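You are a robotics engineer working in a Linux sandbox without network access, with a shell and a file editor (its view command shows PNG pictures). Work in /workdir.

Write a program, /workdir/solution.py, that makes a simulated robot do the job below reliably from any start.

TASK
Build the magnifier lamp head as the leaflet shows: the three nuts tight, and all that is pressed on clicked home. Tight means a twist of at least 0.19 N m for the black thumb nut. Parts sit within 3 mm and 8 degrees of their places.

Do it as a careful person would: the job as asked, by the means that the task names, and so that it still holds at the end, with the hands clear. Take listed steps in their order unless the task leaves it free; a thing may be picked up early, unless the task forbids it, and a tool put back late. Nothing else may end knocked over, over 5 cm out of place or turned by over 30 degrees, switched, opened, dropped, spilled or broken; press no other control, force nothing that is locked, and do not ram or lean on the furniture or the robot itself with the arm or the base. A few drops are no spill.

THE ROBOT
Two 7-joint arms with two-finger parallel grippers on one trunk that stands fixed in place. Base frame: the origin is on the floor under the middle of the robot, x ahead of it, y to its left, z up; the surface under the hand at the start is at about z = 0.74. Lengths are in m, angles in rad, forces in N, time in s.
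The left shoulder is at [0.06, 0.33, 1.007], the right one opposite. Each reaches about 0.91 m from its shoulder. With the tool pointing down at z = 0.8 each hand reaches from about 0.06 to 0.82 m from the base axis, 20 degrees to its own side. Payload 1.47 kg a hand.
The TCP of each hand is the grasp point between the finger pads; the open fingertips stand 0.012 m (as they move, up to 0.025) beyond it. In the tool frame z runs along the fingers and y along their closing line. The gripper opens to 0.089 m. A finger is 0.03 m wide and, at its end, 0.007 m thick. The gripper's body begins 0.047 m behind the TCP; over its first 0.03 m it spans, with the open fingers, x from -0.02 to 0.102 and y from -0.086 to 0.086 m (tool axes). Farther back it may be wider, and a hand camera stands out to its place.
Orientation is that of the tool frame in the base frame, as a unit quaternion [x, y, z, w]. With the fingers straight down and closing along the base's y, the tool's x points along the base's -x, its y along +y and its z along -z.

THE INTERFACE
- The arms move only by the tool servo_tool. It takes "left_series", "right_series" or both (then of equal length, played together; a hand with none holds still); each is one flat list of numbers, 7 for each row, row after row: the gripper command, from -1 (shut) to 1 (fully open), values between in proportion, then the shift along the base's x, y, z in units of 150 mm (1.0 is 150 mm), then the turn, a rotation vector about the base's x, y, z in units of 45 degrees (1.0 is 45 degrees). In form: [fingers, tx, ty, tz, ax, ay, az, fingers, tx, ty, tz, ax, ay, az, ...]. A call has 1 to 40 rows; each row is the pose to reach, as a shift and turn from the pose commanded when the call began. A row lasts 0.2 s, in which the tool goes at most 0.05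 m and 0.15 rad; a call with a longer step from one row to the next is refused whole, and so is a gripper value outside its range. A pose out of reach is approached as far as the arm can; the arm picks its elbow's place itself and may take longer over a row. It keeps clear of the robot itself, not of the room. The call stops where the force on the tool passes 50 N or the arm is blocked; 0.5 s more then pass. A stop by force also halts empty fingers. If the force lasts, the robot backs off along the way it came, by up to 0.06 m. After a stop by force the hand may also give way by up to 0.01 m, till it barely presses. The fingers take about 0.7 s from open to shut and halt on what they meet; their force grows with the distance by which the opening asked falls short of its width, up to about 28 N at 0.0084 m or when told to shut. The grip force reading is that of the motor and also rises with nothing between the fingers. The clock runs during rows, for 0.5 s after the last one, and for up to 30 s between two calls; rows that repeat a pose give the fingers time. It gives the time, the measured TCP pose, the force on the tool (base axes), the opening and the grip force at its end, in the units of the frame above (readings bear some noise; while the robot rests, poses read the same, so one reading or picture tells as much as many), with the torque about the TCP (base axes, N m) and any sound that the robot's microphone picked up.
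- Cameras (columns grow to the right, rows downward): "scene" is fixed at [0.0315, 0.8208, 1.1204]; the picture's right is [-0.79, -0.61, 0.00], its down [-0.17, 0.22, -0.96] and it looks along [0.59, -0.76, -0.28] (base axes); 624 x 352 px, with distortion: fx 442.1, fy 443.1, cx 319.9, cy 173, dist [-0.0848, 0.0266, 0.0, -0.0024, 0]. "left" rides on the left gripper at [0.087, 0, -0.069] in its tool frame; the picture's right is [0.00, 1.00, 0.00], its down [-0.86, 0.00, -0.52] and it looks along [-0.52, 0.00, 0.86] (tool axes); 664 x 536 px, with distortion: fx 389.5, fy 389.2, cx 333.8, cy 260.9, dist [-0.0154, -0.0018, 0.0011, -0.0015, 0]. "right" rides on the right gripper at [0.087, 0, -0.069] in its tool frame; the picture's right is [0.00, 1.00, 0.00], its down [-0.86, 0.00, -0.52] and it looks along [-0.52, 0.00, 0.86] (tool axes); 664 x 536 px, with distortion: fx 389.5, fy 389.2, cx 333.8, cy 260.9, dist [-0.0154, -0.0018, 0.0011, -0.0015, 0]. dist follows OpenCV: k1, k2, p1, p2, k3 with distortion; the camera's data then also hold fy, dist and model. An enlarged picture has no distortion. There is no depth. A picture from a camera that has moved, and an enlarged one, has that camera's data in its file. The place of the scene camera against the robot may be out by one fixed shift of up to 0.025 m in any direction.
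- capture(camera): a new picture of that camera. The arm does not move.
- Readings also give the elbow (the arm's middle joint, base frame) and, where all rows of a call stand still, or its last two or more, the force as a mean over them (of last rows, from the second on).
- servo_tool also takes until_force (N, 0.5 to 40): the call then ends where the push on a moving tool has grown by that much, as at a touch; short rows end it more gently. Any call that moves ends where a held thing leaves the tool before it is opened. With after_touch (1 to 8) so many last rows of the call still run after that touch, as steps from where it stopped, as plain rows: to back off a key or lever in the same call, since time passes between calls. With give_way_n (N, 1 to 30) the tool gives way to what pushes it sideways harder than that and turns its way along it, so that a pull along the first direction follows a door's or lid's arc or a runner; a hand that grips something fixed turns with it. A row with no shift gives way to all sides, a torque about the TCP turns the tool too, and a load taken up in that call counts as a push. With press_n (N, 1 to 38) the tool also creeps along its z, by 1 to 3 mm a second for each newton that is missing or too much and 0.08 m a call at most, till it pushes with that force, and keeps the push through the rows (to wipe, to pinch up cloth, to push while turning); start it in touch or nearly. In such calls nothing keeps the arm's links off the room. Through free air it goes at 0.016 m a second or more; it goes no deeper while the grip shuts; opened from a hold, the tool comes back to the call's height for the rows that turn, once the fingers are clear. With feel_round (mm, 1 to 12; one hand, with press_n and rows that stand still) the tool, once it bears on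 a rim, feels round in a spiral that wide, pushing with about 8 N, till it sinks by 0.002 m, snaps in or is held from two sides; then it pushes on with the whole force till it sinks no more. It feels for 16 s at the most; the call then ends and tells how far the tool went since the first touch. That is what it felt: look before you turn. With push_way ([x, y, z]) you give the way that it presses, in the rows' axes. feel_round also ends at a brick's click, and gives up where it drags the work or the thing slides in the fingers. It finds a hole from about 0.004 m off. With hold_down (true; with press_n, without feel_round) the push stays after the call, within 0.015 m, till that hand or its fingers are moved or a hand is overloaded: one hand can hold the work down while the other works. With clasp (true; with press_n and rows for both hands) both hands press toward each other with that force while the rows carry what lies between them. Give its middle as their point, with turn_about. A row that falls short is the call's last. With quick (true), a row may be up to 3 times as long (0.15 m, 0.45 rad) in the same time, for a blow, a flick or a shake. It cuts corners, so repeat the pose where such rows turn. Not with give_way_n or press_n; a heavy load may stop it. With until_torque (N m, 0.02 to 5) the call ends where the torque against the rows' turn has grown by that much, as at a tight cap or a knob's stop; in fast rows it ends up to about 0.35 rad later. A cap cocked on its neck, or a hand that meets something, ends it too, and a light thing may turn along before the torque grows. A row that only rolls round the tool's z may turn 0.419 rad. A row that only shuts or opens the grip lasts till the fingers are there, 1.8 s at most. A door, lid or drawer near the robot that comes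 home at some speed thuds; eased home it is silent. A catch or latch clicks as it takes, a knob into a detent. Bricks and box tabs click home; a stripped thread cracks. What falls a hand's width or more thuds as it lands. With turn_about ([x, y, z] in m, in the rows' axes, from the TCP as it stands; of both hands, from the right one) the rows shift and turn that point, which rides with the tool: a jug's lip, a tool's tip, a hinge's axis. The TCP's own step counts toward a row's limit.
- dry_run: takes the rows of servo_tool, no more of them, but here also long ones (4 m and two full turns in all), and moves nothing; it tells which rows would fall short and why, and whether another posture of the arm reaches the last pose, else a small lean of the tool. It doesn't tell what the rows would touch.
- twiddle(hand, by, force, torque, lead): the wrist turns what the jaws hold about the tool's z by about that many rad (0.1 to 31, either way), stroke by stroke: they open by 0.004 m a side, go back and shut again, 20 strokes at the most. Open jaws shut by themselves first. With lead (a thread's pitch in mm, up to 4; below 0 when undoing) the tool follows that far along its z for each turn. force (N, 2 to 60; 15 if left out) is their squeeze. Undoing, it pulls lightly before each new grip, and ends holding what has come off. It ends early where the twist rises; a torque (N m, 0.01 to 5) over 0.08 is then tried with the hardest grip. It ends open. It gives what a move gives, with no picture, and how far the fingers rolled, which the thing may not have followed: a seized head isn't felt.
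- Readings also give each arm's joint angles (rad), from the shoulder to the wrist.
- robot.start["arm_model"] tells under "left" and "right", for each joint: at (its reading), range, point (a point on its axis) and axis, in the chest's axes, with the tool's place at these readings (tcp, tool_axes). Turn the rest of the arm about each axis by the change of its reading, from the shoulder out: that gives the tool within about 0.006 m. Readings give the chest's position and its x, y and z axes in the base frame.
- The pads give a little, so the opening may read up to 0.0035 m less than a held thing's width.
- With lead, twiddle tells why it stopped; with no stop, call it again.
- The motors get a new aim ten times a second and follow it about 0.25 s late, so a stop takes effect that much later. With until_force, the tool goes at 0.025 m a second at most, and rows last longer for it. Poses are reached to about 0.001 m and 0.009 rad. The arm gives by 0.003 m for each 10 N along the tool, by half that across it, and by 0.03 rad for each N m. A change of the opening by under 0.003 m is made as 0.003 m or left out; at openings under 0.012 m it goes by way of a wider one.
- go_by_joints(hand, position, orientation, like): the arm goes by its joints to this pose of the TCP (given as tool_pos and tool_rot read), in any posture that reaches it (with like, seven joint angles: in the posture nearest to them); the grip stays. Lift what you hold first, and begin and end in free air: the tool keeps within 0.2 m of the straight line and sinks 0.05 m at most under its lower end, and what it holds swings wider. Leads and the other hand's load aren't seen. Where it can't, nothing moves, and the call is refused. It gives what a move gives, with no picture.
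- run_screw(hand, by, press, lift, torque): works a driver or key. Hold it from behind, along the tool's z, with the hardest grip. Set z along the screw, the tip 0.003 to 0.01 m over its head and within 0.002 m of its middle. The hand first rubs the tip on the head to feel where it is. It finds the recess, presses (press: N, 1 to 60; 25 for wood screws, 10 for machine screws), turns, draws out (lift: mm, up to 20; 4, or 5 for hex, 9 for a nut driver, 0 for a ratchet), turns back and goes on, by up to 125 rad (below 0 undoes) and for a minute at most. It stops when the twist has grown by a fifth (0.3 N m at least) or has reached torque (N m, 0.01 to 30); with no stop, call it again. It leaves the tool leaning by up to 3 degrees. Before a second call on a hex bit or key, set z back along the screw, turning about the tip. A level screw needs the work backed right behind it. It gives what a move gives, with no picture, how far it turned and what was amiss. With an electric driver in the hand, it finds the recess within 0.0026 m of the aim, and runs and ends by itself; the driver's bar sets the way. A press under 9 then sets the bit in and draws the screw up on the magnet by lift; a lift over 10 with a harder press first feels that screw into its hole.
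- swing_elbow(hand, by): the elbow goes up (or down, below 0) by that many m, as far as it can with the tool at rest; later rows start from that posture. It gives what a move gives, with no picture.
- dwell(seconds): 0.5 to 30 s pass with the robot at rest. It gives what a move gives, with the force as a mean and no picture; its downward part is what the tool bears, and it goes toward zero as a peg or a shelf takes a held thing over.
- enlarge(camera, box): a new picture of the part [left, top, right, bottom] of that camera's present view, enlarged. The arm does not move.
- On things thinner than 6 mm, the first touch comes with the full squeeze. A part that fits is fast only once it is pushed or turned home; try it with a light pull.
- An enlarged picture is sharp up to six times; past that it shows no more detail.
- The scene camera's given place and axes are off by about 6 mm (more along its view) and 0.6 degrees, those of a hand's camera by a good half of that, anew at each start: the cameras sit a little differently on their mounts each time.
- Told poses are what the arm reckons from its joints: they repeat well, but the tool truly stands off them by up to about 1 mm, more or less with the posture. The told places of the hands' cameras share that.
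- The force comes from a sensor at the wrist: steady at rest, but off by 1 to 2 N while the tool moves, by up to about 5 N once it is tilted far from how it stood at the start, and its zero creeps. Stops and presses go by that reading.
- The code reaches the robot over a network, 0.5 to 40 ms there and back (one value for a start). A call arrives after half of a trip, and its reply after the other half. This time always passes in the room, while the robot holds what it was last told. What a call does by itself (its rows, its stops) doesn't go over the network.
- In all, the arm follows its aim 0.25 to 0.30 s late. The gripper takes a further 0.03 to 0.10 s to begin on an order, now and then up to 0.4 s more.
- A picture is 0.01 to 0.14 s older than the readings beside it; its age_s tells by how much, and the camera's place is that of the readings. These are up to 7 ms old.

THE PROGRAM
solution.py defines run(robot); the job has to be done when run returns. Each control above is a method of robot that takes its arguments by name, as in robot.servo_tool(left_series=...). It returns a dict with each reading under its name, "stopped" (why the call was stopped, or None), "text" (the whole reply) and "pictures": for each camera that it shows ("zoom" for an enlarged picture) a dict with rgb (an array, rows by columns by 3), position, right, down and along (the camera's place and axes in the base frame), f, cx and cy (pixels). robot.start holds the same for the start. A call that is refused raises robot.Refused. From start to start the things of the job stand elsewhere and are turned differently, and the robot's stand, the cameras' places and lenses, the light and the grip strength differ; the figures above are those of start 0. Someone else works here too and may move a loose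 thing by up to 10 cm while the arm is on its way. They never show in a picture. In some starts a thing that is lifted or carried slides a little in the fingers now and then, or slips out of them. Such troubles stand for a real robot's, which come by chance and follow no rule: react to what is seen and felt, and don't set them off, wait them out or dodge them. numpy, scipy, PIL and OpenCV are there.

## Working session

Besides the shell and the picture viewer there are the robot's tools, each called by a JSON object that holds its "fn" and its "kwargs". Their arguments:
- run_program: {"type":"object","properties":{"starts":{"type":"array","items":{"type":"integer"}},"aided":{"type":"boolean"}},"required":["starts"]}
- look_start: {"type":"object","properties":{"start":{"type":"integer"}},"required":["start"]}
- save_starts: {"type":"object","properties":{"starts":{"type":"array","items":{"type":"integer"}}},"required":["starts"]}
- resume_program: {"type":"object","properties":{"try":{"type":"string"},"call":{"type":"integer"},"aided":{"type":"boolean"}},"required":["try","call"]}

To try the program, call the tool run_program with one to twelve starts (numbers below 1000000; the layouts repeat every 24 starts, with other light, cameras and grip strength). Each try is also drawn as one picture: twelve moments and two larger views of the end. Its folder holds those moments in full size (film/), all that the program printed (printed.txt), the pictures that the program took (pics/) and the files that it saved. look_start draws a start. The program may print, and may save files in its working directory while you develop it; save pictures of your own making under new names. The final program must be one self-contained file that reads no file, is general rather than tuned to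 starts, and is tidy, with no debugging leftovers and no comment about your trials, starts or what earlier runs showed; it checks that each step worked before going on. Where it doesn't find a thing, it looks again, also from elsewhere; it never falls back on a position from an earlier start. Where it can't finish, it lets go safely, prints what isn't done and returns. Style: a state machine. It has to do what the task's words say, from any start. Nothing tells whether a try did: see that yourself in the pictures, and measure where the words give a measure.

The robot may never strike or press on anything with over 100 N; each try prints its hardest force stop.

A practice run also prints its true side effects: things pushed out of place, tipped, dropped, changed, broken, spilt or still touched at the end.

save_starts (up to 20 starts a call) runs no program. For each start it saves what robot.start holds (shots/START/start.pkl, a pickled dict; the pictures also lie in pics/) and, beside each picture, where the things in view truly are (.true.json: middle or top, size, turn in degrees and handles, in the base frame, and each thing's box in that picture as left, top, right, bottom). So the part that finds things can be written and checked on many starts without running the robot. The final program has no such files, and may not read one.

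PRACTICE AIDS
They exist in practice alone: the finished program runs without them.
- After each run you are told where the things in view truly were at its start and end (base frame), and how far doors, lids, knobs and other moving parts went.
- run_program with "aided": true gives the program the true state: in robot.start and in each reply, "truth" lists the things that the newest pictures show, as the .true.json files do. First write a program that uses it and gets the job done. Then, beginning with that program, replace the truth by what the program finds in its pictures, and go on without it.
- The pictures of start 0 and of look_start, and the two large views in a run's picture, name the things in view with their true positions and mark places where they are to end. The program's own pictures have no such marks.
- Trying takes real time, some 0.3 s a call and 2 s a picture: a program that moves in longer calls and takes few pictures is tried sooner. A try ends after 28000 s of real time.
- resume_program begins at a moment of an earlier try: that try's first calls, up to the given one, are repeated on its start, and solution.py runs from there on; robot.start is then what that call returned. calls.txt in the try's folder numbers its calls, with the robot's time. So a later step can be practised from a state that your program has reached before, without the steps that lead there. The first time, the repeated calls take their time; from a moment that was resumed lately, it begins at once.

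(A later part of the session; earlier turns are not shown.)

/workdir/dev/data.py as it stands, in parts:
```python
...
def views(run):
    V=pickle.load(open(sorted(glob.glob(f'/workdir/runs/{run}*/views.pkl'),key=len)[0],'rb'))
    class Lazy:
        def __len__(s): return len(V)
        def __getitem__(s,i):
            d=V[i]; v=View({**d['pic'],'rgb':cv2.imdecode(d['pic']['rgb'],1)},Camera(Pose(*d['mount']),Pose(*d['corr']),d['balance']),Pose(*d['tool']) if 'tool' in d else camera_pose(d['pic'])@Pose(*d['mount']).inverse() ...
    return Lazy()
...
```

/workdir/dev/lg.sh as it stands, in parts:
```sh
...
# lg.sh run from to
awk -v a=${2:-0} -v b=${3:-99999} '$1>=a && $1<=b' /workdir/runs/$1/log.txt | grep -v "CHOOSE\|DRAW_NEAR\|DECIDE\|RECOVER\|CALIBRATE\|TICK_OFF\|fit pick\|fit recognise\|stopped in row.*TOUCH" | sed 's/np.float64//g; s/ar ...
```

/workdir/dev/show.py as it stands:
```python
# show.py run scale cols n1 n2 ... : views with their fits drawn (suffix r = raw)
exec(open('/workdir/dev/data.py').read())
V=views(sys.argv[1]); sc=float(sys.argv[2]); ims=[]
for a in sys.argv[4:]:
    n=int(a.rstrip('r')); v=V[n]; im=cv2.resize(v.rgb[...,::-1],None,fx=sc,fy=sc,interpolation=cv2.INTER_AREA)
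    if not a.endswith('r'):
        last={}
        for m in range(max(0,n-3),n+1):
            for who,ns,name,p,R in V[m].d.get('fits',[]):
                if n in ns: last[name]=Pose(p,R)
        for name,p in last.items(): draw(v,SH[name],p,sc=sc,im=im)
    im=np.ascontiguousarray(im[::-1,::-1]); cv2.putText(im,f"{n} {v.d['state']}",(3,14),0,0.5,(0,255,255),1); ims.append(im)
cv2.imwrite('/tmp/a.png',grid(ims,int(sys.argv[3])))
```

{"fn": "run_program", "kwargs": {"starts": [26,27,28,29,30,31,32,33,34,35,36,37], "aided": true}}

```text
start 26: the program ran to its end; ended at 2680 s after 2162 calls; force stops 0; side effects: none; picture: runs/042_start26/film.png
truly, at the start (base frame, m): cushion ring middle [0.746, -0.273, 0.754], turned -90.0 degrees; magnifier lens middle [0.601, -0.279, 0.757], turned 58.0 degrees; clamp ring middle [0.741, -0.133, 0.756], turned -90.0 degrees; black thumb nut middle [0.471, -0.248, 0.752], turned -90.0 degrees; black thumb nut middle [0.531, -0.143, 0.757], turned -90.0 degrees; black thumb nut middle [0.502, -0.185, 0.757], turned -54.0 degrees; yellow bulb unit middle [0.567, 0.191, 0.759], turned -72.0 degrees; yellow bulb unit middle [0.495, 0.474, 0.749], turned 31.0 degrees; yellow bulb unit middle [0.468, 0.436, 0.749], turned 89.0 degrees; purple bulb unit middle [0.466, 0.089, 0.749], turned 167.0 degrees; purple bulb unit middle [0.537, 0.467, 0.749], turned 92.0 degrees; purple bulb unit middle [0.521, 0.388, 0.759], turned 19.0 degrees; lamp driver middle [0.828, -0.268, 0.756], turned 121.0 degrees; red plug-in fuse middle [0.498, -0.301, 0.755], turned 154.0 degrees; neck hood middle [0.769, 0.137, 0.768], turned -90.0 degrees; dimmer knob middle [0.769, -0.021, 0.758], turned -90.0 degrees
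truly, at the end (base frame, m): cushion ring middle [0.602, 0.057, 0.762], turned -63.0 degrees; magnifier lens middle [0.603, 0.058, 0.774], turned 86.0 degrees; clamp ring middle [0.613, 0.058, 0.788], turned -90.0 degrees; black thumb nut middle [0.573, 0.005, 0.792], turned -55.0 degrees; black thumb nut middle [0.573, 0.109, 0.792], turned -94.0 degrees; black thumb nut middle [0.663, 0.057, 0.792], turned -55.0 degrees; yellow bulb unit middle [0.603, -0.027, 0.767], turned -84.0 degrees; yellow bulb unit middle [0.53, 0.099, 0.767], turned -79.0 degrees; yellow bulb unit middle [0.675, 0.099, 0.767], turned -34.0 degrees; purple bulb unit middle [0.603, 0.141, 0.767], turned -124.0 degrees; purple bulb unit middle [0.53, 0.015, 0.767], turned 39.0 degrees; purple bulb unit middle [0.675, 0.015, 0.767], turned -13.0 degrees; lamp driver middle [0.734, 0.057, 0.769], turned 91.0 degrees; neck hood middle [0.746, 0.057, 0.777], turned -90.0 degrees; dimmer knob middle [0.746, 0.057, 0.794], turned -80.0 degrees; diffuser ring middle [0.603, 0.057, 0.782], turned 147.0 degrees
open 0 slack 0
time 2680.2 calls 2162 views 270

start 27: the program ran to its end; ended at 2560 s after 2033 calls; force stops 0; side effects: none; picture: runs/042_start27/film.png
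truly, at the start (base frame, m): cushion ring middle [0.785, -0.181, 0.754], turned 164.0 degrees; magnifier lens middle [0.621, -0.173, 0.757], turned -90.0 degrees; clamp ring middle [0.741, -0.033, 0.756], turned -90.0 degrees; black thumb nut middle [0.503, 0.025, 0.757], turned 44.0 degrees; black thumb nut middle [0.531, -0.043, 0.757], turned -90.0 degrees; black thumb nut middle [0.504, -0.104, 0.757], turned -65.0 degrees; yellow bulb unit middle [0.648, 0.307, 0.759], turned -165.0 degrees; yellow bulb unit middle [0.505, 0.402, 0.759], turned -180.0 degrees; yellow bulb unit middle [0.466, 0.391, 0.749], turned -95.0 degrees; purple bulb unit middle [0.496, 0.519, 0.759], turned -160.0 degrees; purple bulb unit middle [0.539, 0.473, 0.759], turned -27.0 degrees; purple bulb unit middle [0.49, 0.582, 0.749], turned 8.0 degrees; lamp driver middle [0.594, 0.021, 0.76], turned 30.0 degrees; red plug-in fuse middle [0.606, -0.068, 0.759], turned -90.0 degrees; neck hood middle [0.769, 0.237, 0.768], turned -90.0 degrees; dimmer knob middle [0.645, -0.034, 0.758], turned -127.0 degrees
truly, at the end (base frame, m): cushion ring middle [0.604, 0.159, 0.762], turned -167.0 degrees; magnifier lens middle [0.604, 0.159, 0.774], turned -66.0 degrees; clamp ring middle [0.615, 0.159, 0.788], turned -91.0 degrees; black thumb nut middle [0.664, 0.158, 0.792], turned 35.0 degrees; black thumb nut middle [0.573, 0.107, 0.792], turned -102.0 degrees; black thumb nut middle [0.574, 0.211, 0.792], turned -57.0 degrees; yellow bulb unit middle [0.602, 0.075, 0.767], turned 165.0 degrees; yellow bulb unit middle [0.677, 0.2, 0.767], turned 171.0 degrees; yellow bulb unit middle [0.532, 0.202, 0.767], turned 75.0 degrees; purple bulb unit middle [0.53, 0.118, 0.767], turned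 152.0 degrees; purple bulb unit middle [0.676, 0.116, 0.767], turned -68.0 degrees; purple bulb unit middle [0.605, 0.243, 0.767], turned -49.0 degrees; lamp driver middle [0.735, 0.157, 0.769], turned 89.0 degrees; red plug-in fuse middle [0.767, 0.156, 0.768], turned -91.0 degrees; neck hood middle [0.747, 0.157, 0.777], turned -91.0 degrees; dimmer knob middle [0.747, 0.157, 0.794], turned -108.0 degrees
open 0 slack 0
time 2559.6 calls 2033 views 258

start 28: the program ran to its end; ended at 2507 s after 2037 calls; force stops 0; side effects: none; picture: runs/042_start28/film.png
truly, at the start (base frame, m): cushion ring middle [0.74, -0.235, 0.754], turned 90.0 degrees; magnifier lens middle [0.621, -0.223, 0.757], turned -90.0 degrees; clamp ring middle [0.741, -0.083, 0.756], turned -90.0 degrees; black thumb nut middle [0.561, -0.04, 0.757], turned -86.0 degrees; black thumb nut middle [0.569, -0.305, 0.749], turned 17.0 degrees; black thumb nut middle [0.606, -0.126, 0.757], turned -21.0 degrees; yellow bulb unit middle [0.539, 0.247, 0.759], turned -90.0 degrees; yellow bulb unit middle [0.647, 0.504, 0.759], turned -136.0 degrees; yellow bulb unit middle [0.488, 0.237, 0.759], turned 155.0 degrees; purple bulb unit middle [0.473, 0.334, 0.749], turned 47.0 degrees; purple bulb unit middle [0.496, 0.463, 0.759], turned -163.0 degrees; purple bulb unit middle [0.489, 0.375, 0.759], turned -97.0 degrees; lamp driver middle [0.466, -0.096, 0.75], turned 80.0 degrees; red plug-in fuse middle [0.537, -0.099, 0.755], turned -2.0 degrees; neck hood middle [0.769, 0.187, 0.768], turned -90.0 degrees; dimmer knob middle [0.475, 0.099, 0.752], turned -12.0 degrees
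truly, at the end (base frame, m): cushion ring middle [0.603, 0.109, 0.762], turned 120.0 degrees; magnifier lens middle [0.604, 0.109, 0.774], turned -59.0 degrees; clamp ring middle [0.614, 0.11, 0.788], turned -90.0 degrees; black thumb nut middle [0.663, 0.109, 0.792], turned -108.0 degrees; black thumb nut middle [0.573, 0.161, 0.792], turned 61.0 degrees; black thumb nut middle [0.573, 0.057, 0.792], turned -20.0 degrees; yellow bulb unit middle [0.53, 0.151, 0.767], turned -99.0 degrees; yellow bulb unit middle [0.603, 0.025, 0.767], turned 170.0 degrees; yellow bulb unit middle [0.676, 0.151, 0.767], turned 152.0 degrees; purple bulb unit middle [0.53, 0.067, 0.767], turned -95.0 degrees; purple bulb unit middle [0.603, 0.193, 0.767], turned 163.0 degrees; purple bulb unit middle [0.676, 0.067, 0.767], turned -89.0 degrees; lamp driver middle [0.734, 0.109, 0.769], turned 90.0 degrees; red plug-in fuse middle [0.766, 0.109, 0.768], turned 90.0 degrees; neck hood middle [0.746, 0.109, 0.777], turned -90.0 degrees; dimmer knob middle [0.746, 0.109, 0.794], turned 13.0 degrees
open 0 slack 0
time 2507.0 calls 2037 views 259

start 29: the program ran to its end; ended at 2618 s after 2095 calls; force stops 0; side effects: none; picture: runs/042_start29/film.png
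truly, at the start (base frame, m): cushion ring middle [0.779, -0.214, 0.754], turned 13.0 degrees; magnifier lens middle [0.574, -0.128, 0.757], turned -2.0 degrees; clamp ring middle [0.721, -0.026, 0.756], turned -84.0 degrees; black thumb nut middle [0.514, 0.015, 0.757], turned -42.0 degrees; black thumb nut middle [0.531, -0.043, 0.757], turned -90.0 degrees; black thumb nut middle [0.497, -0.144, 0.757], turned -119.0 degrees; yellow bulb unit middle [0.562, 0.286, 0.759], turned 75.0 degrees; yellow bulb unit middle [0.561, 0.476, 0.759], turned 129.0 degrees; yellow bulb unit middle [0.617, 0.573, 0.749], turned -126.0 degrees; purple bulb unit middle [0.537, 0.427, 0.759], turned -73.0 degrees; purple bulb unit middle [0.487, 0.573, 0.749], turned 75.0 degrees; purple bulb unit middle [0.51, 0.473, 0.759], turned -156.0 degrees; lamp driver middle [0.622, 0.002, 0.76], turned -168.0 degrees; red plug-in fuse middle [0.686, -0.137, 0.755], turned -82.0 degrees; neck hood middle [0.769, 0.237, 0.768], turned -90.0 degrees; dimmer knob middle [0.769, 0.079, 0.758], turned -90.0 degrees
truly, at the end (base frame, m): cushion ring middle [0.603, 0.158, 0.762], turned 44.0 degrees; magnifier lens middle [0.603, 0.157, 0.774], turned 44.0 degrees; clamp ring middle [0.614, 0.158, 0.788], turned -90.0 degrees; black thumb nut middle [0.574, 0.106, 0.792], turned -61.0 degrees; black thumb nut middle [0.573, 0.209, 0.792], turned -82.0 degrees; black thumb nut middle [0.663, 0.158, 0.792], turned -118.0 degrees; yellow bulb unit middle [0.604, 0.074, 0.767], turned 58.0 degrees; yellow bulb unit middle [0.676, 0.2, 0.767], turned 104.0 degrees; yellow bulb unit middle [0.53, 0.199, 0.767], turned 121.0 degrees; purple bulb unit middle [0.531, 0.115, 0.767], turned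 -110.0 degrees; purple bulb unit middle [0.676, 0.116, 0.767], turned 99.0 degrees; purple bulb unit middle [0.603, 0.242, 0.767], turned 180.0 degrees; lamp driver middle [0.734, 0.159, 0.769], turned -90.0 degrees; red plug-in fuse middle [0.766, 0.159, 0.768], turned 90.0 degrees; neck hood middle [0.746, 0.159, 0.777], turned -90.0 degrees; dimmer knob middle [0.746, 0.159, 0.794], turned -86.0 degrees
INSPECT: the thumb nut is not where it was
open 0 slack 0
time 2618.5 calls 2095 views 272

start 30: the program ran to its end; ended at 2801 s after 2182 calls; force stops 0; side effects: none; picture: runs/042_start30/film.png
truly, at the start (base frame, m): cushion ring middle [0.746, -0.323, 0.754], turned -90.0 degrees; magnifier lens middle [0.621, -0.323, 0.757], turned -90.0 degrees; clamp ring middle [0.741, -0.183, 0.756], turned -90.0 degrees; black thumb nut middle [0.475, -0.174, 0.749], turned 50.0 degrees; black thumb nut middle [0.603, -0.193, 0.757], turned -157.0 degrees; black thumb nut middle [0.541, -0.355, 0.757], turned 42.0 degrees; yellow bulb unit middle [0.539, 0.147, 0.759], turned -90.0 degrees; yellow bulb unit middle [0.467, 0.398, 0.749], turned 169.0 degrees; yellow bulb unit middle [0.498, 0.25, 0.759], turned -108.0 degrees; purple bulb unit middle [0.473, -0.125, 0.749], turned 92.0 degrees; purple bulb unit middle [0.466, 0.353, 0.749], turned -88.0 degrees; purple bulb unit middle [0.558, 0.398, 0.759], turned 131.0 degrees; lamp driver middle [0.469, 0.104, 0.75], turned 2.0 degrees; red plug-in fuse middle [0.569, -0.251, 0.755], turned 119.0 degrees; neck hood middle [0.769, 0.087, 0.768], turned -90.0 degrees; dimmer knob middle [0.769, -0.071, 0.758], turned -90.0 degrees
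truly, at the end (base frame, m): cushion ring middle [0.603, 0.008, 0.762], turned -62.0 degrees; magnifier lens middle [0.604, 0.008, 0.774], turned -62.0 degrees; clamp ring middle [0.614, 0.008, 0.788], turned -91.0 degrees; black thumb nut middle [0.663, 0.007, 0.792], turned 125.0 degrees; black thumb nut middle [0.573, -0.043, 0.792], turned -163.0 degrees; black thumb nut middle [0.574, 0.061, 0.792], turned 65.0 degrees; yellow bulb unit middle [0.602, -0.076, 0.767], turned -105.0 degrees; yellow bulb unit middle [0.531, 0.051, 0.767], turned -14.0 degrees; yellow bulb unit middle [0.677, 0.049, 0.767], turned -125.0 degrees; purple bulb unit middle [0.604, 0.092, 0.767], turned -125.0 degrees; purple bulb unit middle [0.675, -0.035, 0.767], turned -2.0 degrees; purple bulb unit middle [0.53, -0.033, 0.767], turned 89.0 degrees; lamp driver middle [0.734, 0.006, 0.769], turned 90.0 degrees; red plug-in fuse middle [0.766, 0.006, 0.768], turned 90.0 degrees; neck hood middle [0.746, 0.006, 0.777], turned -91.0 degrees; dimmer knob middle [0.746, 0.006, 0.794], turned -80.0 degrees
open 0 slack 0
time 2801.4 calls 2182 views 267

start 31: the program ran to its end; ended at 2762 s after 2212 calls; force stops 0; side effects: none; picture: runs/042_start31/film.png
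truly, at the start (base frame, m): cushion ring middle [0.746, -0.223, 0.754], turned -90.0 degrees; magnifier lens middle [0.621, -0.223, 0.757], turned -90.0 degrees; clamp ring middle [0.676, -0.083, 0.756], turned 105.0 degrees; black thumb nut middle [0.576, -0.033, 0.757], turned 179.0 degrees; black thumb nut middle [0.489, -0.085, 0.757], turned 165.0 degrees; black thumb nut middle [0.531, -0.202, 0.757], turned 19.0 degrees; yellow bulb unit middle [0.648, 0.239, 0.759], turned 52.0 degrees; yellow bulb unit middle [0.459, 0.08, 0.749], turned 85.0 degrees; yellow bulb unit middle [0.506, 0.41, 0.759], turned -29.0 degrees; purple bulb unit middle [0.56, 0.337, 0.759], turned 26.0 degrees; purple bulb unit middle [0.557, 0.525, 0.749], turned 17.0 degrees; purple bulb unit middle [0.466, 0.305, 0.749], turned 100.0 degrees; lamp driver middle [0.774, -0.305, 0.757], turned 118.0 degrees; red plug-in fuse middle [0.572, -0.15, 0.755], turned 106.0 degrees; neck hood middle [0.769, 0.187, 0.768], turned -90.0 degrees; dimmer knob middle [0.798, -0.033, 0.758], turned 179.0 degrees
truly, at the end (base frame, m): cushion ring middle [0.605, 0.108, 0.762], turned -55.0 degrees; magnifier lens middle [0.605, 0.108, 0.774], turned -61.0 degrees; clamp ring middle [0.6, 0.099, 0.788], turned 150.0 degrees; black thumb nut middle [0.575, 0.056, 0.792], turned 163.0 degrees; black thumb nut middle [0.575, 0.16, 0.792], turned 175.0 degrees; black thumb nut middle [0.665, 0.108, 0.792], turned 18.0 degrees; yellow bulb unit middle [0.605, 0.024, 0.767], turned 31.0 degrees; yellow bulb unit middle [0.678, 0.15, 0.767], turned -8.0 degrees; yellow bulb unit middle [0.532, 0.15, 0.767], turned -62.0 degrees; purple bulb unit middle [0.678, 0.066, 0.767], turned -5.0 degrees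; purple bulb unit middle [0.605, 0.192, 0.767], turned -148.0 degrees; purple bulb unit middle [0.532, 0.066, 0.767], turned 20.0 degrees; lamp driver middle [0.736, 0.108, 0.769], turned 90.0 degrees; red plug-in fuse middle [0.768, 0.108, 0.768], turned 90.0 degrees; neck hood middle [0.748, 0.108, 0.777], turned -90.0 degrees; dimmer knob middle [0.748, 0.108, 0.794], turned -165.0 degrees
open 0 slack 0
time 2762.3 calls 2212 views 278

start 32: the program ran to its end; ended at 2863 s after 2301 calls; force stops 0; side effects: none; picture: runs/042_start32/film.png
truly, at the start (base frame, m): cushion ring middle [0.746, -0.273, 0.754], turned -90.0 degrees; magnifier lens middle [0.497, -0.283, 0.757], turned -24.0 degrees; clamp ring middle [0.741, -0.133, 0.756], turned -90.0 degrees; black thumb nut middle [0.473, 0.02, 0.747], turned 141.0 degrees; black thumb nut middle [0.626, -0.322, 0.757], turned -40.0 degrees; black thumb nut middle [0.644, -0.157, 0.757], turned 68.0 degrees; yellow bulb unit middle [0.539, 0.197, 0.759], turned -90.0 degrees; yellow bulb unit middle [0.539, 0.362, 0.759], turned 54.0 degrees; yellow bulb unit middle [0.468, 0.326, 0.749], turned 91.0 degrees; purple bulb unit middle [0.476, 0.283, 0.749], turned -104.0 degrees; purple bulb unit middle [0.628, 0.477, 0.749], turned 125.0 degrees; purple bulb unit middle [0.499, 0.377, 0.759], turned -47.0 degrees; lamp driver middle [0.566, -0.136, 0.76], turned -33.0 degrees; red plug-in fuse middle [0.641, -0.235, 0.755], turned -127.0 degrees; neck hood middle [0.769, 0.137, 0.768], turned -90.0 degrees; dimmer knob middle [0.769, -0.021, 0.758], turned -90.0 degrees
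truly, at the end (base frame, m): cushion ring middle [0.604, 0.057, 0.762], turned -60.0 degrees; magnifier lens middle [0.605, 0.057, 0.774], turned 5.0 degrees; clamp ring middle [0.615, 0.057, 0.788], turned -91.0 degrees; black thumb nut middle [0.575, 0.11, 0.792], turned 130.0 degrees; black thumb nut middle [0.664, 0.057, 0.792], turned -24.0 degrees; black thumb nut middle [0.573, 0.006, 0.792], turned 60.0 degrees; yellow bulb unit middle [0.532, 0.1, 0.767], turned -107.0 degrees; yellow bulb unit middle [0.603, -0.027, 0.768], turned -7.0 degrees; yellow bulb unit middle [0.677, 0.098, 0.767], turned -168.0 degrees; purple bulb unit middle [0.605, 0.141, 0.767], turned -130.0 degrees; purple bulb unit middle [0.531, 0.016, 0.767], turned 90.0 degrees; purple bulb unit middle [0.676, 0.014, 0.767], turned -78.0 degrees; neck hood middle [0.747, 0.055, 0.777], turned -91.0 degrees; dimmer knob middle [0.747, 0.055, 0.794], turned -86.0 degrees; diffuser ring middle [0.604, 0.057, 0.782], turned -113.0 degrees; blue plug middle [0.58, -0.539, 0.746], turned 90.0 degrees
ALIGN: the diffuser ring has moved in the fingers
open 0 slack 0
time 2863.4 calls 2301 views 287

start 33: the program ran to its end; ended at 3139 s after 2361 calls; force stops 0; side effects: none; picture: runs/042_start33/film.png
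truly, at the start (base frame, m): cushion ring middle [0.783, -0.354, 0.754], turned 174.0 degrees; magnifier lens middle [0.671, -0.323, 0.757], turned -90.0 degrees; clamp ring middle [0.81, -0.181, 0.756], turned 93.0 degrees; black thumb nut middle [0.641, -0.403, 0.749], turned -18.0 degrees; black thumb nut middle [0.551, -0.155, 0.757], turned 20.0 degrees; black thumb nut middle [0.589, -0.307, 0.757], turned 87.0 degrees; yellow bulb unit middle [0.653, 0.138, 0.759], turned -89.0 degrees; yellow bulb unit middle [0.514, 0.302, 0.749], turned -92.0 degrees; yellow bulb unit middle [0.575, 0.217, 0.759], turned 7.0 degrees; purple bulb unit middle [0.552, 0.337, 0.759], turned 15.0 degrees; purple bulb unit middle [0.52, 0.041, 0.749], turned -61.0 degrees; purple bulb unit middle [0.538, 0.419, 0.749], turned 59.0 degrees; lamp driver middle [0.696, -0.15, 0.76], turned -85.0 degrees; red plug-in fuse middle [0.719, -0.207, 0.755], turned 122.0 degrees; neck hood middle [0.819, 0.087, 0.768], turned -90.0 degrees; dimmer knob middle [0.819, -0.071, 0.758], turned -90.0 degrees
truly, at the end (base frame, m): magnifier lens middle [0.621, 0.009, 0.774], turned -63.0 degrees; clamp ring middle [0.617, 0.0, 0.788], turned 150.0 degrees; black thumb nut middle [0.591, -0.044, 0.792], turned 13.0 degrees; black thumb nut middle [0.681, 0.008, 0.792], turned 13.0 degrees; black thumb nut middle [0.592, 0.06, 0.792], turned 96.0 degrees; yellow bulb unit middle [0.549, 0.051, 0.767], turned -110.0 degrees; yellow bulb unit middle [0.694, 0.05, 0.767], turned 53.0 degrees; yellow bulb unit middle [0.621, -0.076, 0.767], turned -11.0 degrees; purple bulb unit middle [0.622, 0.092, 0.767], turned -7.0 degrees; purple bulb unit middle [0.517, 0.041, 0.749], turned -64.0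 degrees; purple bulb unit middle [0.694, -0.034, 0.767], turned 16.0 degrees; lamp driver middle [0.696, -0.15, 0.76], turned -85.0 degrees; red plug-in fuse middle [0.719, -0.207, 0.755], turned 122.0 degrees; neck hood middle [0.819, 0.087, 0.768], turned -90.0 degrees; dimmer knob middle [0.819, -0.071, 0.758], turned -90.0 degrees; diffuser ring middle [0.746, 0.269, 0.759], turned -90.0 degrees
INSPECT: the purple bulb unit is not where it was
INSPECT: the purple bulb unit is not where it was
CHOOSE: no purple bulb unit is in sight
CHOOSE: no purple bulb unit is in sight
CHOOSE: no purple bulb unit is in sight
CHOOSE: no purple bulb unit is in sight
CHOOSE: no purple bulb unit is in sight
CHOOSE: no purple bulb unit is in sight
CHOOSE: no purple bulb unit is in sight
CHOOSE: no purple bulb unit is in sight
CHOOSE: no purple bulb unit is in sight
CHOOSE: no purple bulb unit is in sight
open 6 slack 0
time 3139.1 calls 2361 views 366

start 34: the program ran to its end; ended at 2960 s after 2415 calls; force stops 0; side effects: none; picture: runs/042_start34/film.png
truly, at the start (base frame, m): cushion ring middle [0.76, -0.275, 0.754], turned 3.0 degrees; magnifier lens middle [0.563, -0.289, 0.757], turned 10.0 degrees; clamp ring middle [0.741, -0.133, 0.756], turned -90.0 degrees; black thumb nut middle [0.632, -0.097, 0.757], turned 135.0 degrees; black thumb nut middle [0.476, -0.078, 0.749], turned -2.0 degrees; black thumb nut middle [0.644, -0.245, 0.757], turned 64.0 degrees; yellow bulb unit middle [0.539, 0.197, 0.759], turned -90.0 degrees; yellow bulb unit middle [0.499, 0.311, 0.759], turned 55.0 degrees; yellow bulb unit middle [0.668, 0.467, 0.749], turned 1.0 degrees; purple bulb unit middle [0.511, 0.247, 0.759], turned 145.0 degrees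; purple bulb unit middle [0.502, 0.404, 0.759], turned -90.0 degrees; purple bulb unit middle [0.499, 0.21, 0.759], turned 13.0 degrees; lamp driver middle [0.46, -0.136, 0.753], turned 111.0 degrees; red plug-in fuse middle [0.626, -0.15, 0.755], turned 171.0 degrees; neck hood middle [0.769, 0.137, 0.768], turned -90.0 degrees; dimmer knob middle [0.769, -0.021, 0.758], turned -90.0 degrees
truly, at the end (base frame, m): cushion ring middle [0.6, 0.061, 0.762], turned 32.0 degrees; magnifier lens middle [0.601, 0.061, 0.774], turned 42.0 degrees; clamp ring middle [0.611, 0.061, 0.788], turned -90.0 degrees; black thumb nut middle [0.661, 0.061, 0.792], turned 108.0 degrees; black thumb nut middle [0.571, 0.009, 0.792], turned -11.0 degrees; black thumb nut middle [0.571, 0.113, 0.792], turned 69.0 degrees; yellow bulb unit middle [0.601, -0.023, 0.767], turned -138.0 degrees; yellow bulb unit middle [0.528, 0.103, 0.767], turned 32.0 degrees; yellow bulb unit middle [0.674, 0.103, 0.767], turned -124.0 degrees; purple bulb unit middle [0.601, 0.145, 0.767], turned 144.0 degrees; purple bulb unit middle [0.528, 0.019, 0.767], turned -136.0 degrees; purple bulb unit middle [0.674, 0.019, 0.767], turned -31.0 degrees; lamp driver middle [0.732, 0.061, 0.769], turned -90.0 degrees; red plug-in fuse middle [0.764, 0.06, 0.768], turned 90.0 degrees; neck hood middle [0.744, 0.061, 0.777], turned -90.0 degrees; dimmer knob middle [0.744, 0.061, 0.794], turned -84.0 degrees
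PICK: the fingers hold 0.0 mm, not the thumb nut
open 0 slack 0
time 2960.4 calls 2415 views 310

start 35: the program ran to its end; ended at 2716 s after 2083 calls; force stops 0; side effects: none; picture: runs/042_start35/film.png
truly, at the start (base frame, m): cushion ring middle [0.545, -0.349, 0.754], turned 144.0 degrees; magnifier lens middle [0.73, -0.312, 0.757], turned -9.0 degrees; clamp ring middle [0.791, -0.183, 0.756], turned -90.0 degrees; black thumb nut middle [0.597, 0.197, 0.757], turned 28.0 degrees; black thumb nut middle [0.522, 0.052, 0.747], turned 52.0 degrees; black thumb nut middle [0.563, -0.254, 0.757], turned 82.0 degrees; yellow bulb unit middle [0.681, 0.159, 0.759], turned 114.0 degrees; yellow bulb unit middle [0.576, 0.417, 0.749], turned 94.0 degrees; yellow bulb unit middle [0.542, 0.302, 0.759], turned 154.0 degrees; purple bulb unit middle [0.517, 0.42, 0.749], turned -84.0 degrees; purple bulb unit middle [0.518, 0.135, 0.749], turned 115.0 degrees; purple bulb unit middle [0.664, 0.209, 0.759], turned 129.0 degrees; lamp driver middle [0.519, -0.147, 0.755], turned -56.0 degrees; red plug-in fuse middle [0.686, -0.237, 0.755], turned -142.0 degrees; neck hood middle [0.819, 0.087, 0.768], turned -90.0 degrees; dimmer knob middle [0.701, -0.182, 0.758], turned -5.0 degrees
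truly, at the end (base frame, m): magnifier lens middle [0.634, 0.04, 0.774], turned 19.0 degrees; clamp ring middle [0.645, 0.04, 0.788], turned -90.0 degrees; black thumb nut middle [0.694, 0.039, 0.792], turned -20.0 degrees; black thumb nut middle [0.605, 0.091, 0.792], turned 29.0 degrees; black thumb nut middle [0.604, -0.012, 0.792], turned 76.0 degrees; yellow bulb unit middle [0.562, 0.082, 0.767], turned 72.0 degrees; yellow bulb unit middle [0.634, -0.045, 0.767], turned 58.0 degrees; yellow bulb unit middle [0.707, 0.081, 0.767], turned 143.0 degrees; purple bulb unit middle [0.517, 0.42, 0.749], turned -84.0 degrees; purple bulb unit middle [0.518, 0.135, 0.749], turned 115.0 degrees; purple bulb unit middle [0.664, 0.209, 0.759], turned 129.0 degrees; lamp driver middle [0.517, -0.146, 0.755], turned -55.0 degrees; red plug-in fuse middle [0.686, -0.237, 0.755], turned -142.0 degrees; neck hood middle [0.818, 0.095, 0.768], turned -90.0 degrees; dimmer knob middle [0.701, -0.182, 0.758], turned -5.0 degrees; diffuser ring middle [0.754, 0.365, 0.759], turned -85.0 degrees
PLAN_GRASP: no hand can get to the seat of the purple bulb unit
PLAN_GRASP: no hand can get to the seat of the purple bulb unit
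PLAN_GRASP: no hand can get to the seat of the purple bulb unit
PLAN_GRASP: no hand can get to the seat of the purple bulb unit
PLAN_GRASP: no hand can get to the seat of the purple bulb unit
PLAN_GRASP: no hand can get to the seat of the purple bulb unit
PLAN_GRASP: no hand can get to the seat of the purple bulb unit
PLAN_GRASP: no hand can get to the seat of the purple bulb unit
PLAN_GRASP: no hand can get to the seat of the purple bulb unit
PLAN_GRASP: no hand can get to the seat of the purple bulb unit
PLAN_GRASP: no hand can get to the seat of the purple bulb unit
open 8 slack 0
time 2716.0 calls 2083 views 330

start 36: the program ran to its end; ended at 2689 s after 2151 calls; force stops 0; side effects: none; picture: runs/042_start36/film.png
truly, at the start (base frame, m): cushion ring middle [0.646, -0.373, 0.754], turned -90.0 degrees; magnifier lens middle [0.525, -0.404, 0.757], turned 6.0 degrees; clamp ring middle [0.641, -0.233, 0.756], turned -90.0 degrees; black thumb nut middle [0.37, -0.193, 0.752], turned -102.0 degrees; black thumb nut middle [0.632, -0.459, 0.747], turned -79.0 degrees; black thumb nut middle [0.439, -0.34, 0.757], turned 3.0 degrees; yellow bulb unit middle [0.439, 0.097, 0.759], turned -90.0 degrees; yellow bulb unit middle [0.455, 0.271, 0.759], turned -136.0 degrees; yellow bulb unit middle [0.431, 0.366, 0.749], turned -147.0 degrees; purple bulb unit middle [0.379, 0.363, 0.749], turned -123.0 degrees; purple bulb unit middle [0.4, 0.317, 0.759], turned -33.0 degrees; purple bulb unit middle [0.367, 0.223, 0.749], turned 82.0 degrees; lamp driver middle [0.374, -0.263, 0.757], turned 134.0 degrees; red plug-in fuse middle [0.449, -0.384, 0.755], turned 20.0 degrees; neck hood middle [0.669, 0.037, 0.768], turned -90.0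 degrees; dimmer knob middle [0.669, -0.121, 0.758], turned -90.0 degrees
truly, at the end (base frame, m): cushion ring middle [0.503, -0.041, 0.762], turned -62.0 degrees; magnifier lens middle [0.504, -0.041, 0.774], turned 44.0 degrees; clamp ring middle [0.515, -0.041, 0.788], turned -92.0 degrees; black thumb nut middle [0.473, -0.092, 0.792], turned -11.0 degrees; black thumb nut middle [0.564, -0.043, 0.792], turned -80.0 degrees; black thumb nut middle [0.475, 0.012, 0.792], turned 28.0 degrees; yellow bulb unit middle [0.578, -0.001, 0.767], turned -85.0 degrees; yellow bulb unit middle [0.432, 0.003, 0.767], turned -162.0 degrees; yellow bulb unit middle [0.502, -0.125, 0.767], turned 169.0 degrees; purple bulb unit middle [0.506, 0.043, 0.767], turned -11.0 degrees; purple bulb unit middle [0.575, -0.085, 0.767], turned -70.0 degrees; purple bulb unit middle [0.43, -0.081, 0.767], turned -44.0 degrees; lamp driver middle [0.635, -0.044, 0.769], turned 88.0 degrees; neck hood middle [0.647, -0.045, 0.777], turned -92.0 degrees; dimmer knob middle [0.647, -0.045, 0.794], turned -78.0 degrees; diffuser ring middle [0.504, -0.041, 0.782], turned -118.0 degrees
open 0 slack 0
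time 2688.8 calls 2151 views 269

start 37: the program ran to its end; ended at 2608 s after 2083 calls; force stops 0; side effects: none; picture: runs/042_start37/film.png
truly, at the start (base frame, m): cushion ring middle [0.745, -0.403, 0.754], turned 23.0 degrees; magnifier lens middle [0.621, -0.373, 0.757], turned -90.0 degrees; clamp ring middle [0.741, -0.233, 0.756], turned -90.0 degrees; black thumb nut middle [0.535, -0.434, 0.757], turned 100.0 degrees; black thumb nut middle [0.575, -0.2, 0.757], turned 51.0 degrees; black thumb nut middle [0.649, -0.248, 0.757], turned 159.0 degrees; yellow bulb unit middle [0.652, 0.118, 0.759], turned 6.0 degrees; yellow bulb unit middle [0.52, 0.373, 0.749], turned -83.0 degrees; yellow bulb unit middle [0.492, 0.093, 0.759], turned 161.0 degrees; purple bulb unit middle [0.505, 0.287, 0.759], turned 144.0 degrees; purple bulb unit middle [0.494, 0.241, 0.759], turned 92.0 degrees; purple bulb unit middle [0.714, 0.133, 0.759], turned -70.0 degrees; lamp driver middle [0.468, -0.322, 0.755], turned 165.0 degrees; red plug-in fuse middle [0.519, -0.277, 0.755], turned -28.0 degrees; neck hood middle [0.769, 0.037, 0.768], turned -90.0 degrees; dimmer knob middle [0.638, -0.199, 0.758], turned 162.0 degrees
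truly, at the end (base frame, m): cushion ring middle [0.604, -0.042, 0.762], turned 53.0 degrees; magnifier lens middle [0.604, -0.042, 0.774], turned -66.0 degrees; clamp ring middle [0.615, -0.042, 0.788], turned -91.0 degrees; black thumb nut middle [0.664, -0.043, 0.792], turned 110.0 degrees; black thumb nut middle [0.575, 0.01, 0.792], turned 45.0 degrees; black thumb nut middle [0.573, -0.093, 0.792], turned 151.0 degrees; yellow bulb unit middle [0.532, 0.001, 0.767], turned -11.0 degrees; yellow bulb unit middle [0.603, -0.126, 0.767], turned -89.0 degrees; yellow bulb unit middle [0.678, -0.001, 0.767], turned 157.0 degrees; purple bulb unit middle [0.531, -0.083, 0.767], turned 112.0 degrees; purple bulb unit middle [0.676, -0.085, 0.767], turned 47.0 degrees; purple bulb unit middle [0.606, 0.042, 0.767], turned -71.0 degrees; neck hood middle [0.747, -0.044, 0.777], turned -91.0 degrees; dimmer knob middle [0.747, -0.044, 0.794], turned 173.0 degrees; diffuser ring middle [0.604, -0.042, 0.782], turned -111.0 degrees; blue plug middle [0.58, -0.639, 0.746], turned 90.0 degrees
ALIGN: the dimmer knob has moved in the fingers
open 0 slack 0
time 2608.1 calls 2083 views 269
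```

```bash
cd /workdir; echo == 35; grep -n "stock\|DRAW_NEAR\|TROUBLE\|DONE" runs/042_start35/log.txt | sed 's/np.float64//g; s/array//g; s/  */ /g; s/thumb ([-0-9,]*)//g; s/  */ /g' | cut -c1-330 | head -12; grep "fit refit" runs/042_start35/log.txt | awk '{print $1, $(NF-2), $(NF-1)}' | awk 'NR%8==1' | tr '\n' ';'; echo; echo == 33; grep "purple\|TROUBLE" runs/042_start33/log.txt | grep "recognise\|stock\|TROUBLE" | sed 's/np.float64//g; s/array//g; s/  */ /g; s/thumb ([-0-9,]*)//g; s/\(yellow\|fuse\|lamp d\|dimmer\|neck h\|diffus\)([-0-9,]*)//g; s/  */ /g; s/mat .*//' | cut -c1-200 | head -24
```

```text
== 35
12: 117.5 stock [18, 19, 20, 21, 22, 23, 24, 25] cushio(545,-349) magnif(731,-312) clamp (782,-183) neck h(819,87) diffus(754,365) yellow(542,302) yellow(681,160) yellow(579,413) purple(518,419) purple(663,211) purple(518,136) fuse(686,-238) lamp d(518,-148) dimmer(701,-184) housing [656.5 6.6 750. ] tilt 0.0 az 0 yaw -0.1 mat [
13: 117.5 DRAW_NEAR cushion ring #93 l tw -84/-90 elbow 1.23 [-0.3 0.4 -0.2]
16: 146.6 DRAW_NEAR cushion ring #105 l tw 54/51 elbow 1.25 [ 0.2 0.2 -0.1]
385: 1757.7 DONE yellow bulb unit [706.9 80.9 767.3] TRUE [707. 81. 767.] T0 y143.0
410: 1816.9 DONE yellow bulb unit [561.6 81.1 767.2] TRUE [562. 82. 767.] T0 y72.0
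442: 1915.1 DONE yellow bulb unit [633.7 -45.1 767.1] TRUE [634. -45. 767.] T0 y58.0
449: 1924.8 TROUBLE no hand can get to the seat of the purple bulb unit
454: 1976.7 stock [180, 181, 182, 183, 184, 185, 186, 187] neck h(818,95) diffus(754,365) purple(518,419) purple(663,211) purple(518,136) fuse(686,-238) lamp d(518,-143) dimmer(699,-182) housing [634.1 39. 750.1] tilt 0.0 az 0 yaw -0.4 mat [701.5 7.1 750. ] [164. 399.5 0. ] 0.0 4.8s
455: 1976.7 DRAW_NEAR purple bulb unit #1564 l tw 8/-0 elbow 1.20 [ 0.2 0.4 -0.3]
468: 2005.1 TROUBLE no hand can get to the seat of the purple bulb unit
472: 2053.3 stock [195, 196, 197, 198, 199, 200, 201, 202] neck h(819,95) diffus(754,365) purple(663,211) purple(518,419) purple(518,136) fuse(687,-236) lamp d(524,-146) dimmer(701,-182) housing [633.9 39.1 749.9] tilt 0.0 az 0 yaw -0.4 mat [701.5 7.1 750. ] [164. 399.5 0. ] 0.0 5.9s
473: 2053.3 DRAW_NEAR purple bulb unit #1619 l tw 4/-0 elbow 1.21 [ 0.3 0.2 -0.1]
133.0 6.8 750.;306.8 [637.7 38.1;554.8 38.5 750.;852.2 [636.7 38.7;1089.5 [636.7 38.7;1394.0 [634.9 38.8;1521.5 [635.2 38.9;1625.5 [634.3 39.1;1790.4 [634. 38.9;
== 33
 119.1 stock [18, 19, 20, 21, 22, 23, 24, 25] cushio(783,-354) magnif(671,-323) clamp (820,-181) purple(550,337) purple(520,40) purple(538,418) housing [655.7 7.1 750. ] tilt 0.0 az 0 yaw 0.1 
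 1930.2 recognise purple bulb unit [171, 172, 173] None was [520.2 40.1 755. ] TRUE [517. 41. 749.] T0 y-64.0 0.0s
 1930.2 TROUBLE the purple bulb unit is not where it was
 1975.3 stock [174, 175, 176, 177, 178, 179, 180, 181] purple(540,417) purple(550,337) purple(514,45) housing [621.4 8.1 750.1] tilt 0.0 az 0 yaw -0.2 
 2145.3 recognise purple bulb unit [202, 203, 204] (([537.7, 419.2, 748.9]), 1.3, (0.2)) was [539.7 416.6 755. ] TRUE [538. 419. 749.] T0 y59.0 1.1s
 2203.6 recognise purple bulb unit [206, 207, 208] (([ 560.7, -138.9, 759.4]), 0.1, (-2.5)) was [ 560.6 -138.7 759. ] TRUE [ 561. -139. 759.] T0 y14.0 1.1s
 2277.9 recognise purple bulb unit [214, 215, 216] (([551.9, 337. , 758.8]), 0.1, (6.7)) was [550.2 337.1 755. ] TRUE [552. 337. 759.] T0 y15.0 1.0s
 2344.8 recognise purple bulb unit [222, 223, 224] None was [514.2 44.6 755. ] TRUE [517. 41. 749.] T0 y-64.0 0.0s
 2344.8 TROUBLE the purple bulb unit is not where it was
 2388.8 stock [225, 226, 227, 228, 229, 230, 231, 232] purple(514,45) housing [621. 8.1 750.1] tilt 0.0 az 0 yaw -0.3 
 2405.2 recognise purple bulb unit [234, 235, 236] None was [548. -33.5 767.1] TRUE [517. 41. 749.] T0 y-64.0 0.3s
 2422.5 recognise purple bulb unit [237, 238, 239] None was [514.2 44.6 755. ] TRUE [517. 41. 749.] T0 y-64.0 0.0s
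 2422.5 TROUBLE no purple bulb unit is in sight
 2467.3 stock [240, 241, 242, 243, 244, 245, 246, 247] purple(513,43) housing [621.2 8.3 750.2] tilt 0.0 az 0 yaw -0.2 
 2483.7 recognise purple bulb unit [249, 250, 251] None was [548.3 -33.4 767.3] TRUE [517. 41. 749.] T0 y-64.0 0.3s
 2501.0 recognise purple bulb unit [252, 253, 254] None was [512.7 43.1 755. ] TRUE [517. 41. 749.] T0 y-64.0 0.0s
 2501.0 TROUBLE no purple bulb unit is in sight
 2575.1 recognise purple bulb unit [264, 265, 266] None was [548.5 -33.6 767.3] TRUE [517. 41. 749.] T0 y-64.0 0.3s
 2575.1 TROUBLE no purple bulb unit is in sight
 2620.8 stock [267, 268, 269, 270, 271, 272, 273, 274] purple(514,45) housing [621.4 8.5 749.9] tilt 0.0 az 0 yaw -0.3 
 2642.7 recognise purple bulb unit [276, 277, 278] None was [548.5 -33.2 766.9] TRUE [517. 41. 749.] T0 y-64.0 0.3s
 2659.9 recognise purple bulb unit [279, 280, 281] None was [514.2 44.6 755. ] TRUE [517. 41. 749.] T0 y-64.0 0.0s
 2659.9 TROUBLE no purple bulb unit is in sight
 2719.9 stock [282, 283, 284, 285, 286, 287, 288, 289] purple(513,43) housing [621.2 8.4 750.1] tilt 0.0 az 0 yaw -0.3 
```

```bash
cd /workdir; python3 dev/show.py 042_start33 0.5 4 171r 172r 173r 170r 222r 223r 224r 226r; python3 - <<'E'
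exec(open('/workdir/dev/data.py').read())
V=views('042_start33')
for n in (170,171,172,173,222,223,224): print(n,V[n].d['side'],V[n].camera.p*1e3,V[n].tool.p*1e3)
E
```

```text
170 left [522.8 150.1 904.8] [574.  217.4 840.3]
171 left [450.6  -5.8 905.4] [520.6  40.5 840.1]
172 left [592.1  -4.1 904.9] [520.6  40.2 839.9]
173 left [531.3 123.7 904.2] [520.7  39.9 839.7]
222 left [443.2  -0.4 905.4] [513.8  44.9 840.1]
223 left [585.3  -0.1 905.8] [514.1  44.4 840.6]
224 left [524.7 127.3 905.9] [514.3  44.2 840.4]
```

View /tmp/a.png

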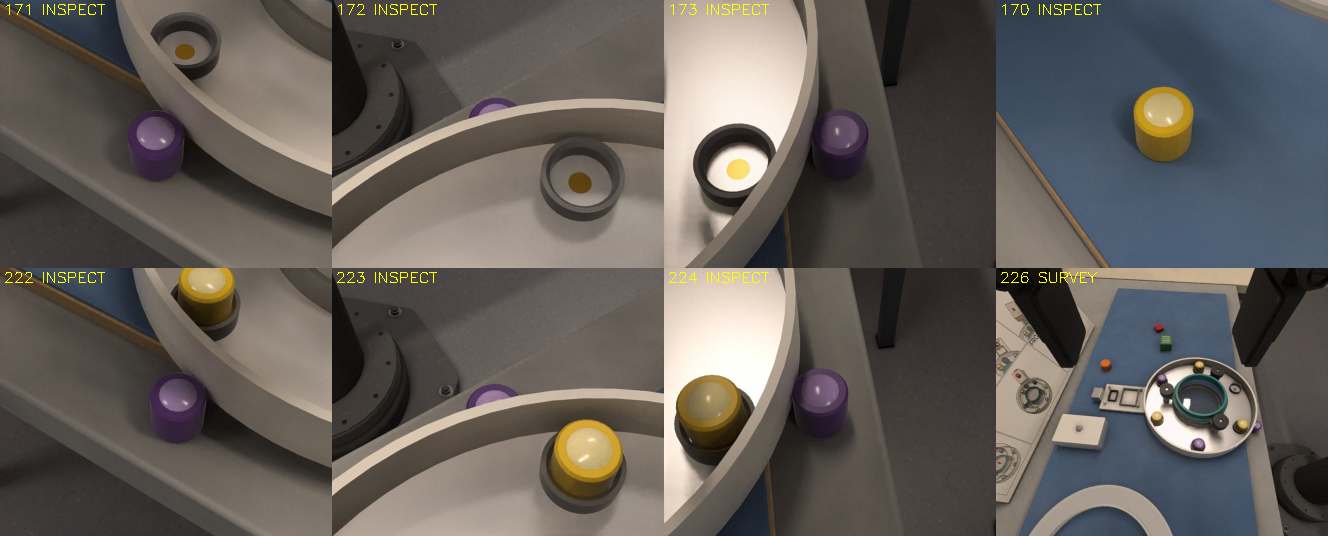

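```bash
cd /workdir; cat dev/stock.py; for r in 033 035; do :; done; for s in 33 35; do sed -n 12,22p runs/042_start$s/log.txt | sed 's/np.float64//g; s/array//g; s/  */ /g' | cut -c1-150 | grep -v stock; done; grep -h "fit refit" runs/042_start33/log.txt | awk '{print $1, $(NF-2), $(NF-1)}' | awk 'NR%10==1' | tr '\n' ';'; echo; ls -d runs/*_start11 runs/*_start9 runs/*_start15 runs/*_start19 | tr '\n' ' '
```

```text
# stock.py run [k]: redo the k-th survey of a run offline
exec(open('/workdir/dev/data.py').read())
import re
def load(run,k=0):
    V=views(run); lines=open(sorted(glob.glob(f'/workdir/runs/{run}*/log.txt'),key=len)[0]).read().split('\n')
    idx=[i for i,l in enumerate(lines) if ' stock [' in l][k]; l=lines[idx]
    ns=eval(re.search(r'stock (\[.*?\])',l)[1]); f=lambda s:np.array(s.split(),float)
    m=re.search(r'housing \[(.*?)\] tilt.*yaw (\S+) mat \[(.*?)\] \[(.*?)\] (\S+)',l)
    b=Bench(level(f(m[1])*MM,float(m[2])*DEG)); b.lay_out(level(f(m[3])*MM,float(m[5])*DEG),*f(m[4])[:2])
    n=sum(' TICK_OFF ' in q for q in lines[:idx])
    for seat in LEAFLET[:n]: b.seated[seat]=seat.pose()
    return V,b,[V[i] for i in ns],n,l
if __name__=='__main__':
    for a in sys.argv[1:]:
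        run,_,k=a.partition(':'); V,b,vs,n,l=load(run,int(k or 0)); t=time.time()
        b.take_stock(vs,list(dict.fromkeys(s.kind for s in LEAFLET[n:])))
        print(a,n,f'{time.time()-t:.0f}s',' '.join(f"{th.kind.name[:4]}({th.middle[0]*1e3:.0f},{th.middle[1]*1e3:.0f}"+(f",{th.middle[2]*1e3:.0f},T{th.pose.tilt/DEG:.0f})" if th.known else ")") for th in b.things))
 82.9 SURVEY cushion ring #67 r tw -124/-130 elbow 1.15 [ 0.7 -0.4 0.3]
 119.1 DRAW_NEAR cushion ring #94 l tw -85/-90 elbow 1.24 [-0.3 0.3 -0.2]
 136.8 fit refit [26] 284/296 moved [0.2 0.7 0.1] [-0. 0. 0.] at [655.9 7.7 750.1]
 152.1 fit refit [27] 279/289 moved [ 2.5 1.4 -0. ] [-0. 0. 0.3] at [624.4 9.1 750.1]
 152.1 DRAW_NEAR cushion ring #109 l tw 125/125 elbow 1.25 [ 0.6 0. -0. ]
 152.1 CHOOSE cushion ring #109 l tw 125/125 elbow 1.25 [ 0.6 0. -0. ]
 152.1 INSPECT cushion ring #109 l tw 125/125 elbow 1.25 [ 0.6 0. -0. ]
 156.0 swing left [-0.1008, 0.34, 1.2572] 112 None
 169.5 fit recognise [28, 29, 30] 372/380 moved [ 0.3 -0.4 0.4] [-0.2 0.1 -0.1] at [ 783. -353.9 754.7]
 169.5 recognise cushion ring [28, 29, 30] (([ 783. , -353.9, 754.7]), 0.1, (-2.4)) was [ 782.8 -353.6 754.3] TRUE [ 783. -354. 754.] T0 y174.0 0.0s
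 117.5 DRAW_NEAR cushion ring #93 l tw -84/-90 elbow 1.23 [-0.3 0.4 -0.2]
 133.0 fit refit [26] 305/324 moved [-0.9 0.1 -0. ] [ 0. -0. -0.] at [655.6 6.8 750. ]
 146.6 fit refit [27] 302/321 moved [ 0.6 -1.4 0. ] [ 0. -0. 0.4] at [637.2 38.3 750. ]
 146.6 DRAW_NEAR cushion ring #105 l tw 54/51 elbow 1.25 [ 0.2 0.2 -0.1]
 146.6 CHOOSE cushion ring #105 l tw 54/51 elbow 1.25 [ 0.2 0.2 -0.1]
 146.6 INSPECT cushion ring #105 l tw 54/51 elbow 1.25 [ 0.2 0.2 -0.1]
 160.5 fit recognise [28, 29, 30] 345/380 moved [-0.5 -0.6 0.9] [ 0.3 -0. 0.3] at [ 544.9 -349.8 755.5]
 160.5 recognise cushion ring [28, 29, 30] (([ 544.9, -349.8, 755.5]), 0.3, (3.0)) was [ 545.3 -349.2 754.6] TRUE [ 545. -349. 754.] T0 y144.0 0.1s
 160.5 DECIDE cushion ring #116 r tw -104/-115 elbow 1.28 [ 0.6 -0.6 0.3]
 160.5 PLAN_GRASP cushion ring #116 r tw -104/-115 elbow 1.28 [ 0.6 -0.6 0.3]
136.8 [655.9 7.7;352.3 [624.3 8.7;739.3 [624.3 8.7;1125.5 [623.3 8.7;1476.0 8.8 750.;1597.3 [622.3 8.2;1713.4 [621.6 8.;2311.5 [621.6 8.5;
runs/014_start11 runs/029_start11 runs/029_start9 runs/033_start11 runs/038_start15 runs/038_start9 runs/040_start11 runs/040_start9 runs/041_start11 runs/041_start9 ls: cannot access 'runs/*_start19': No such file or directory
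```

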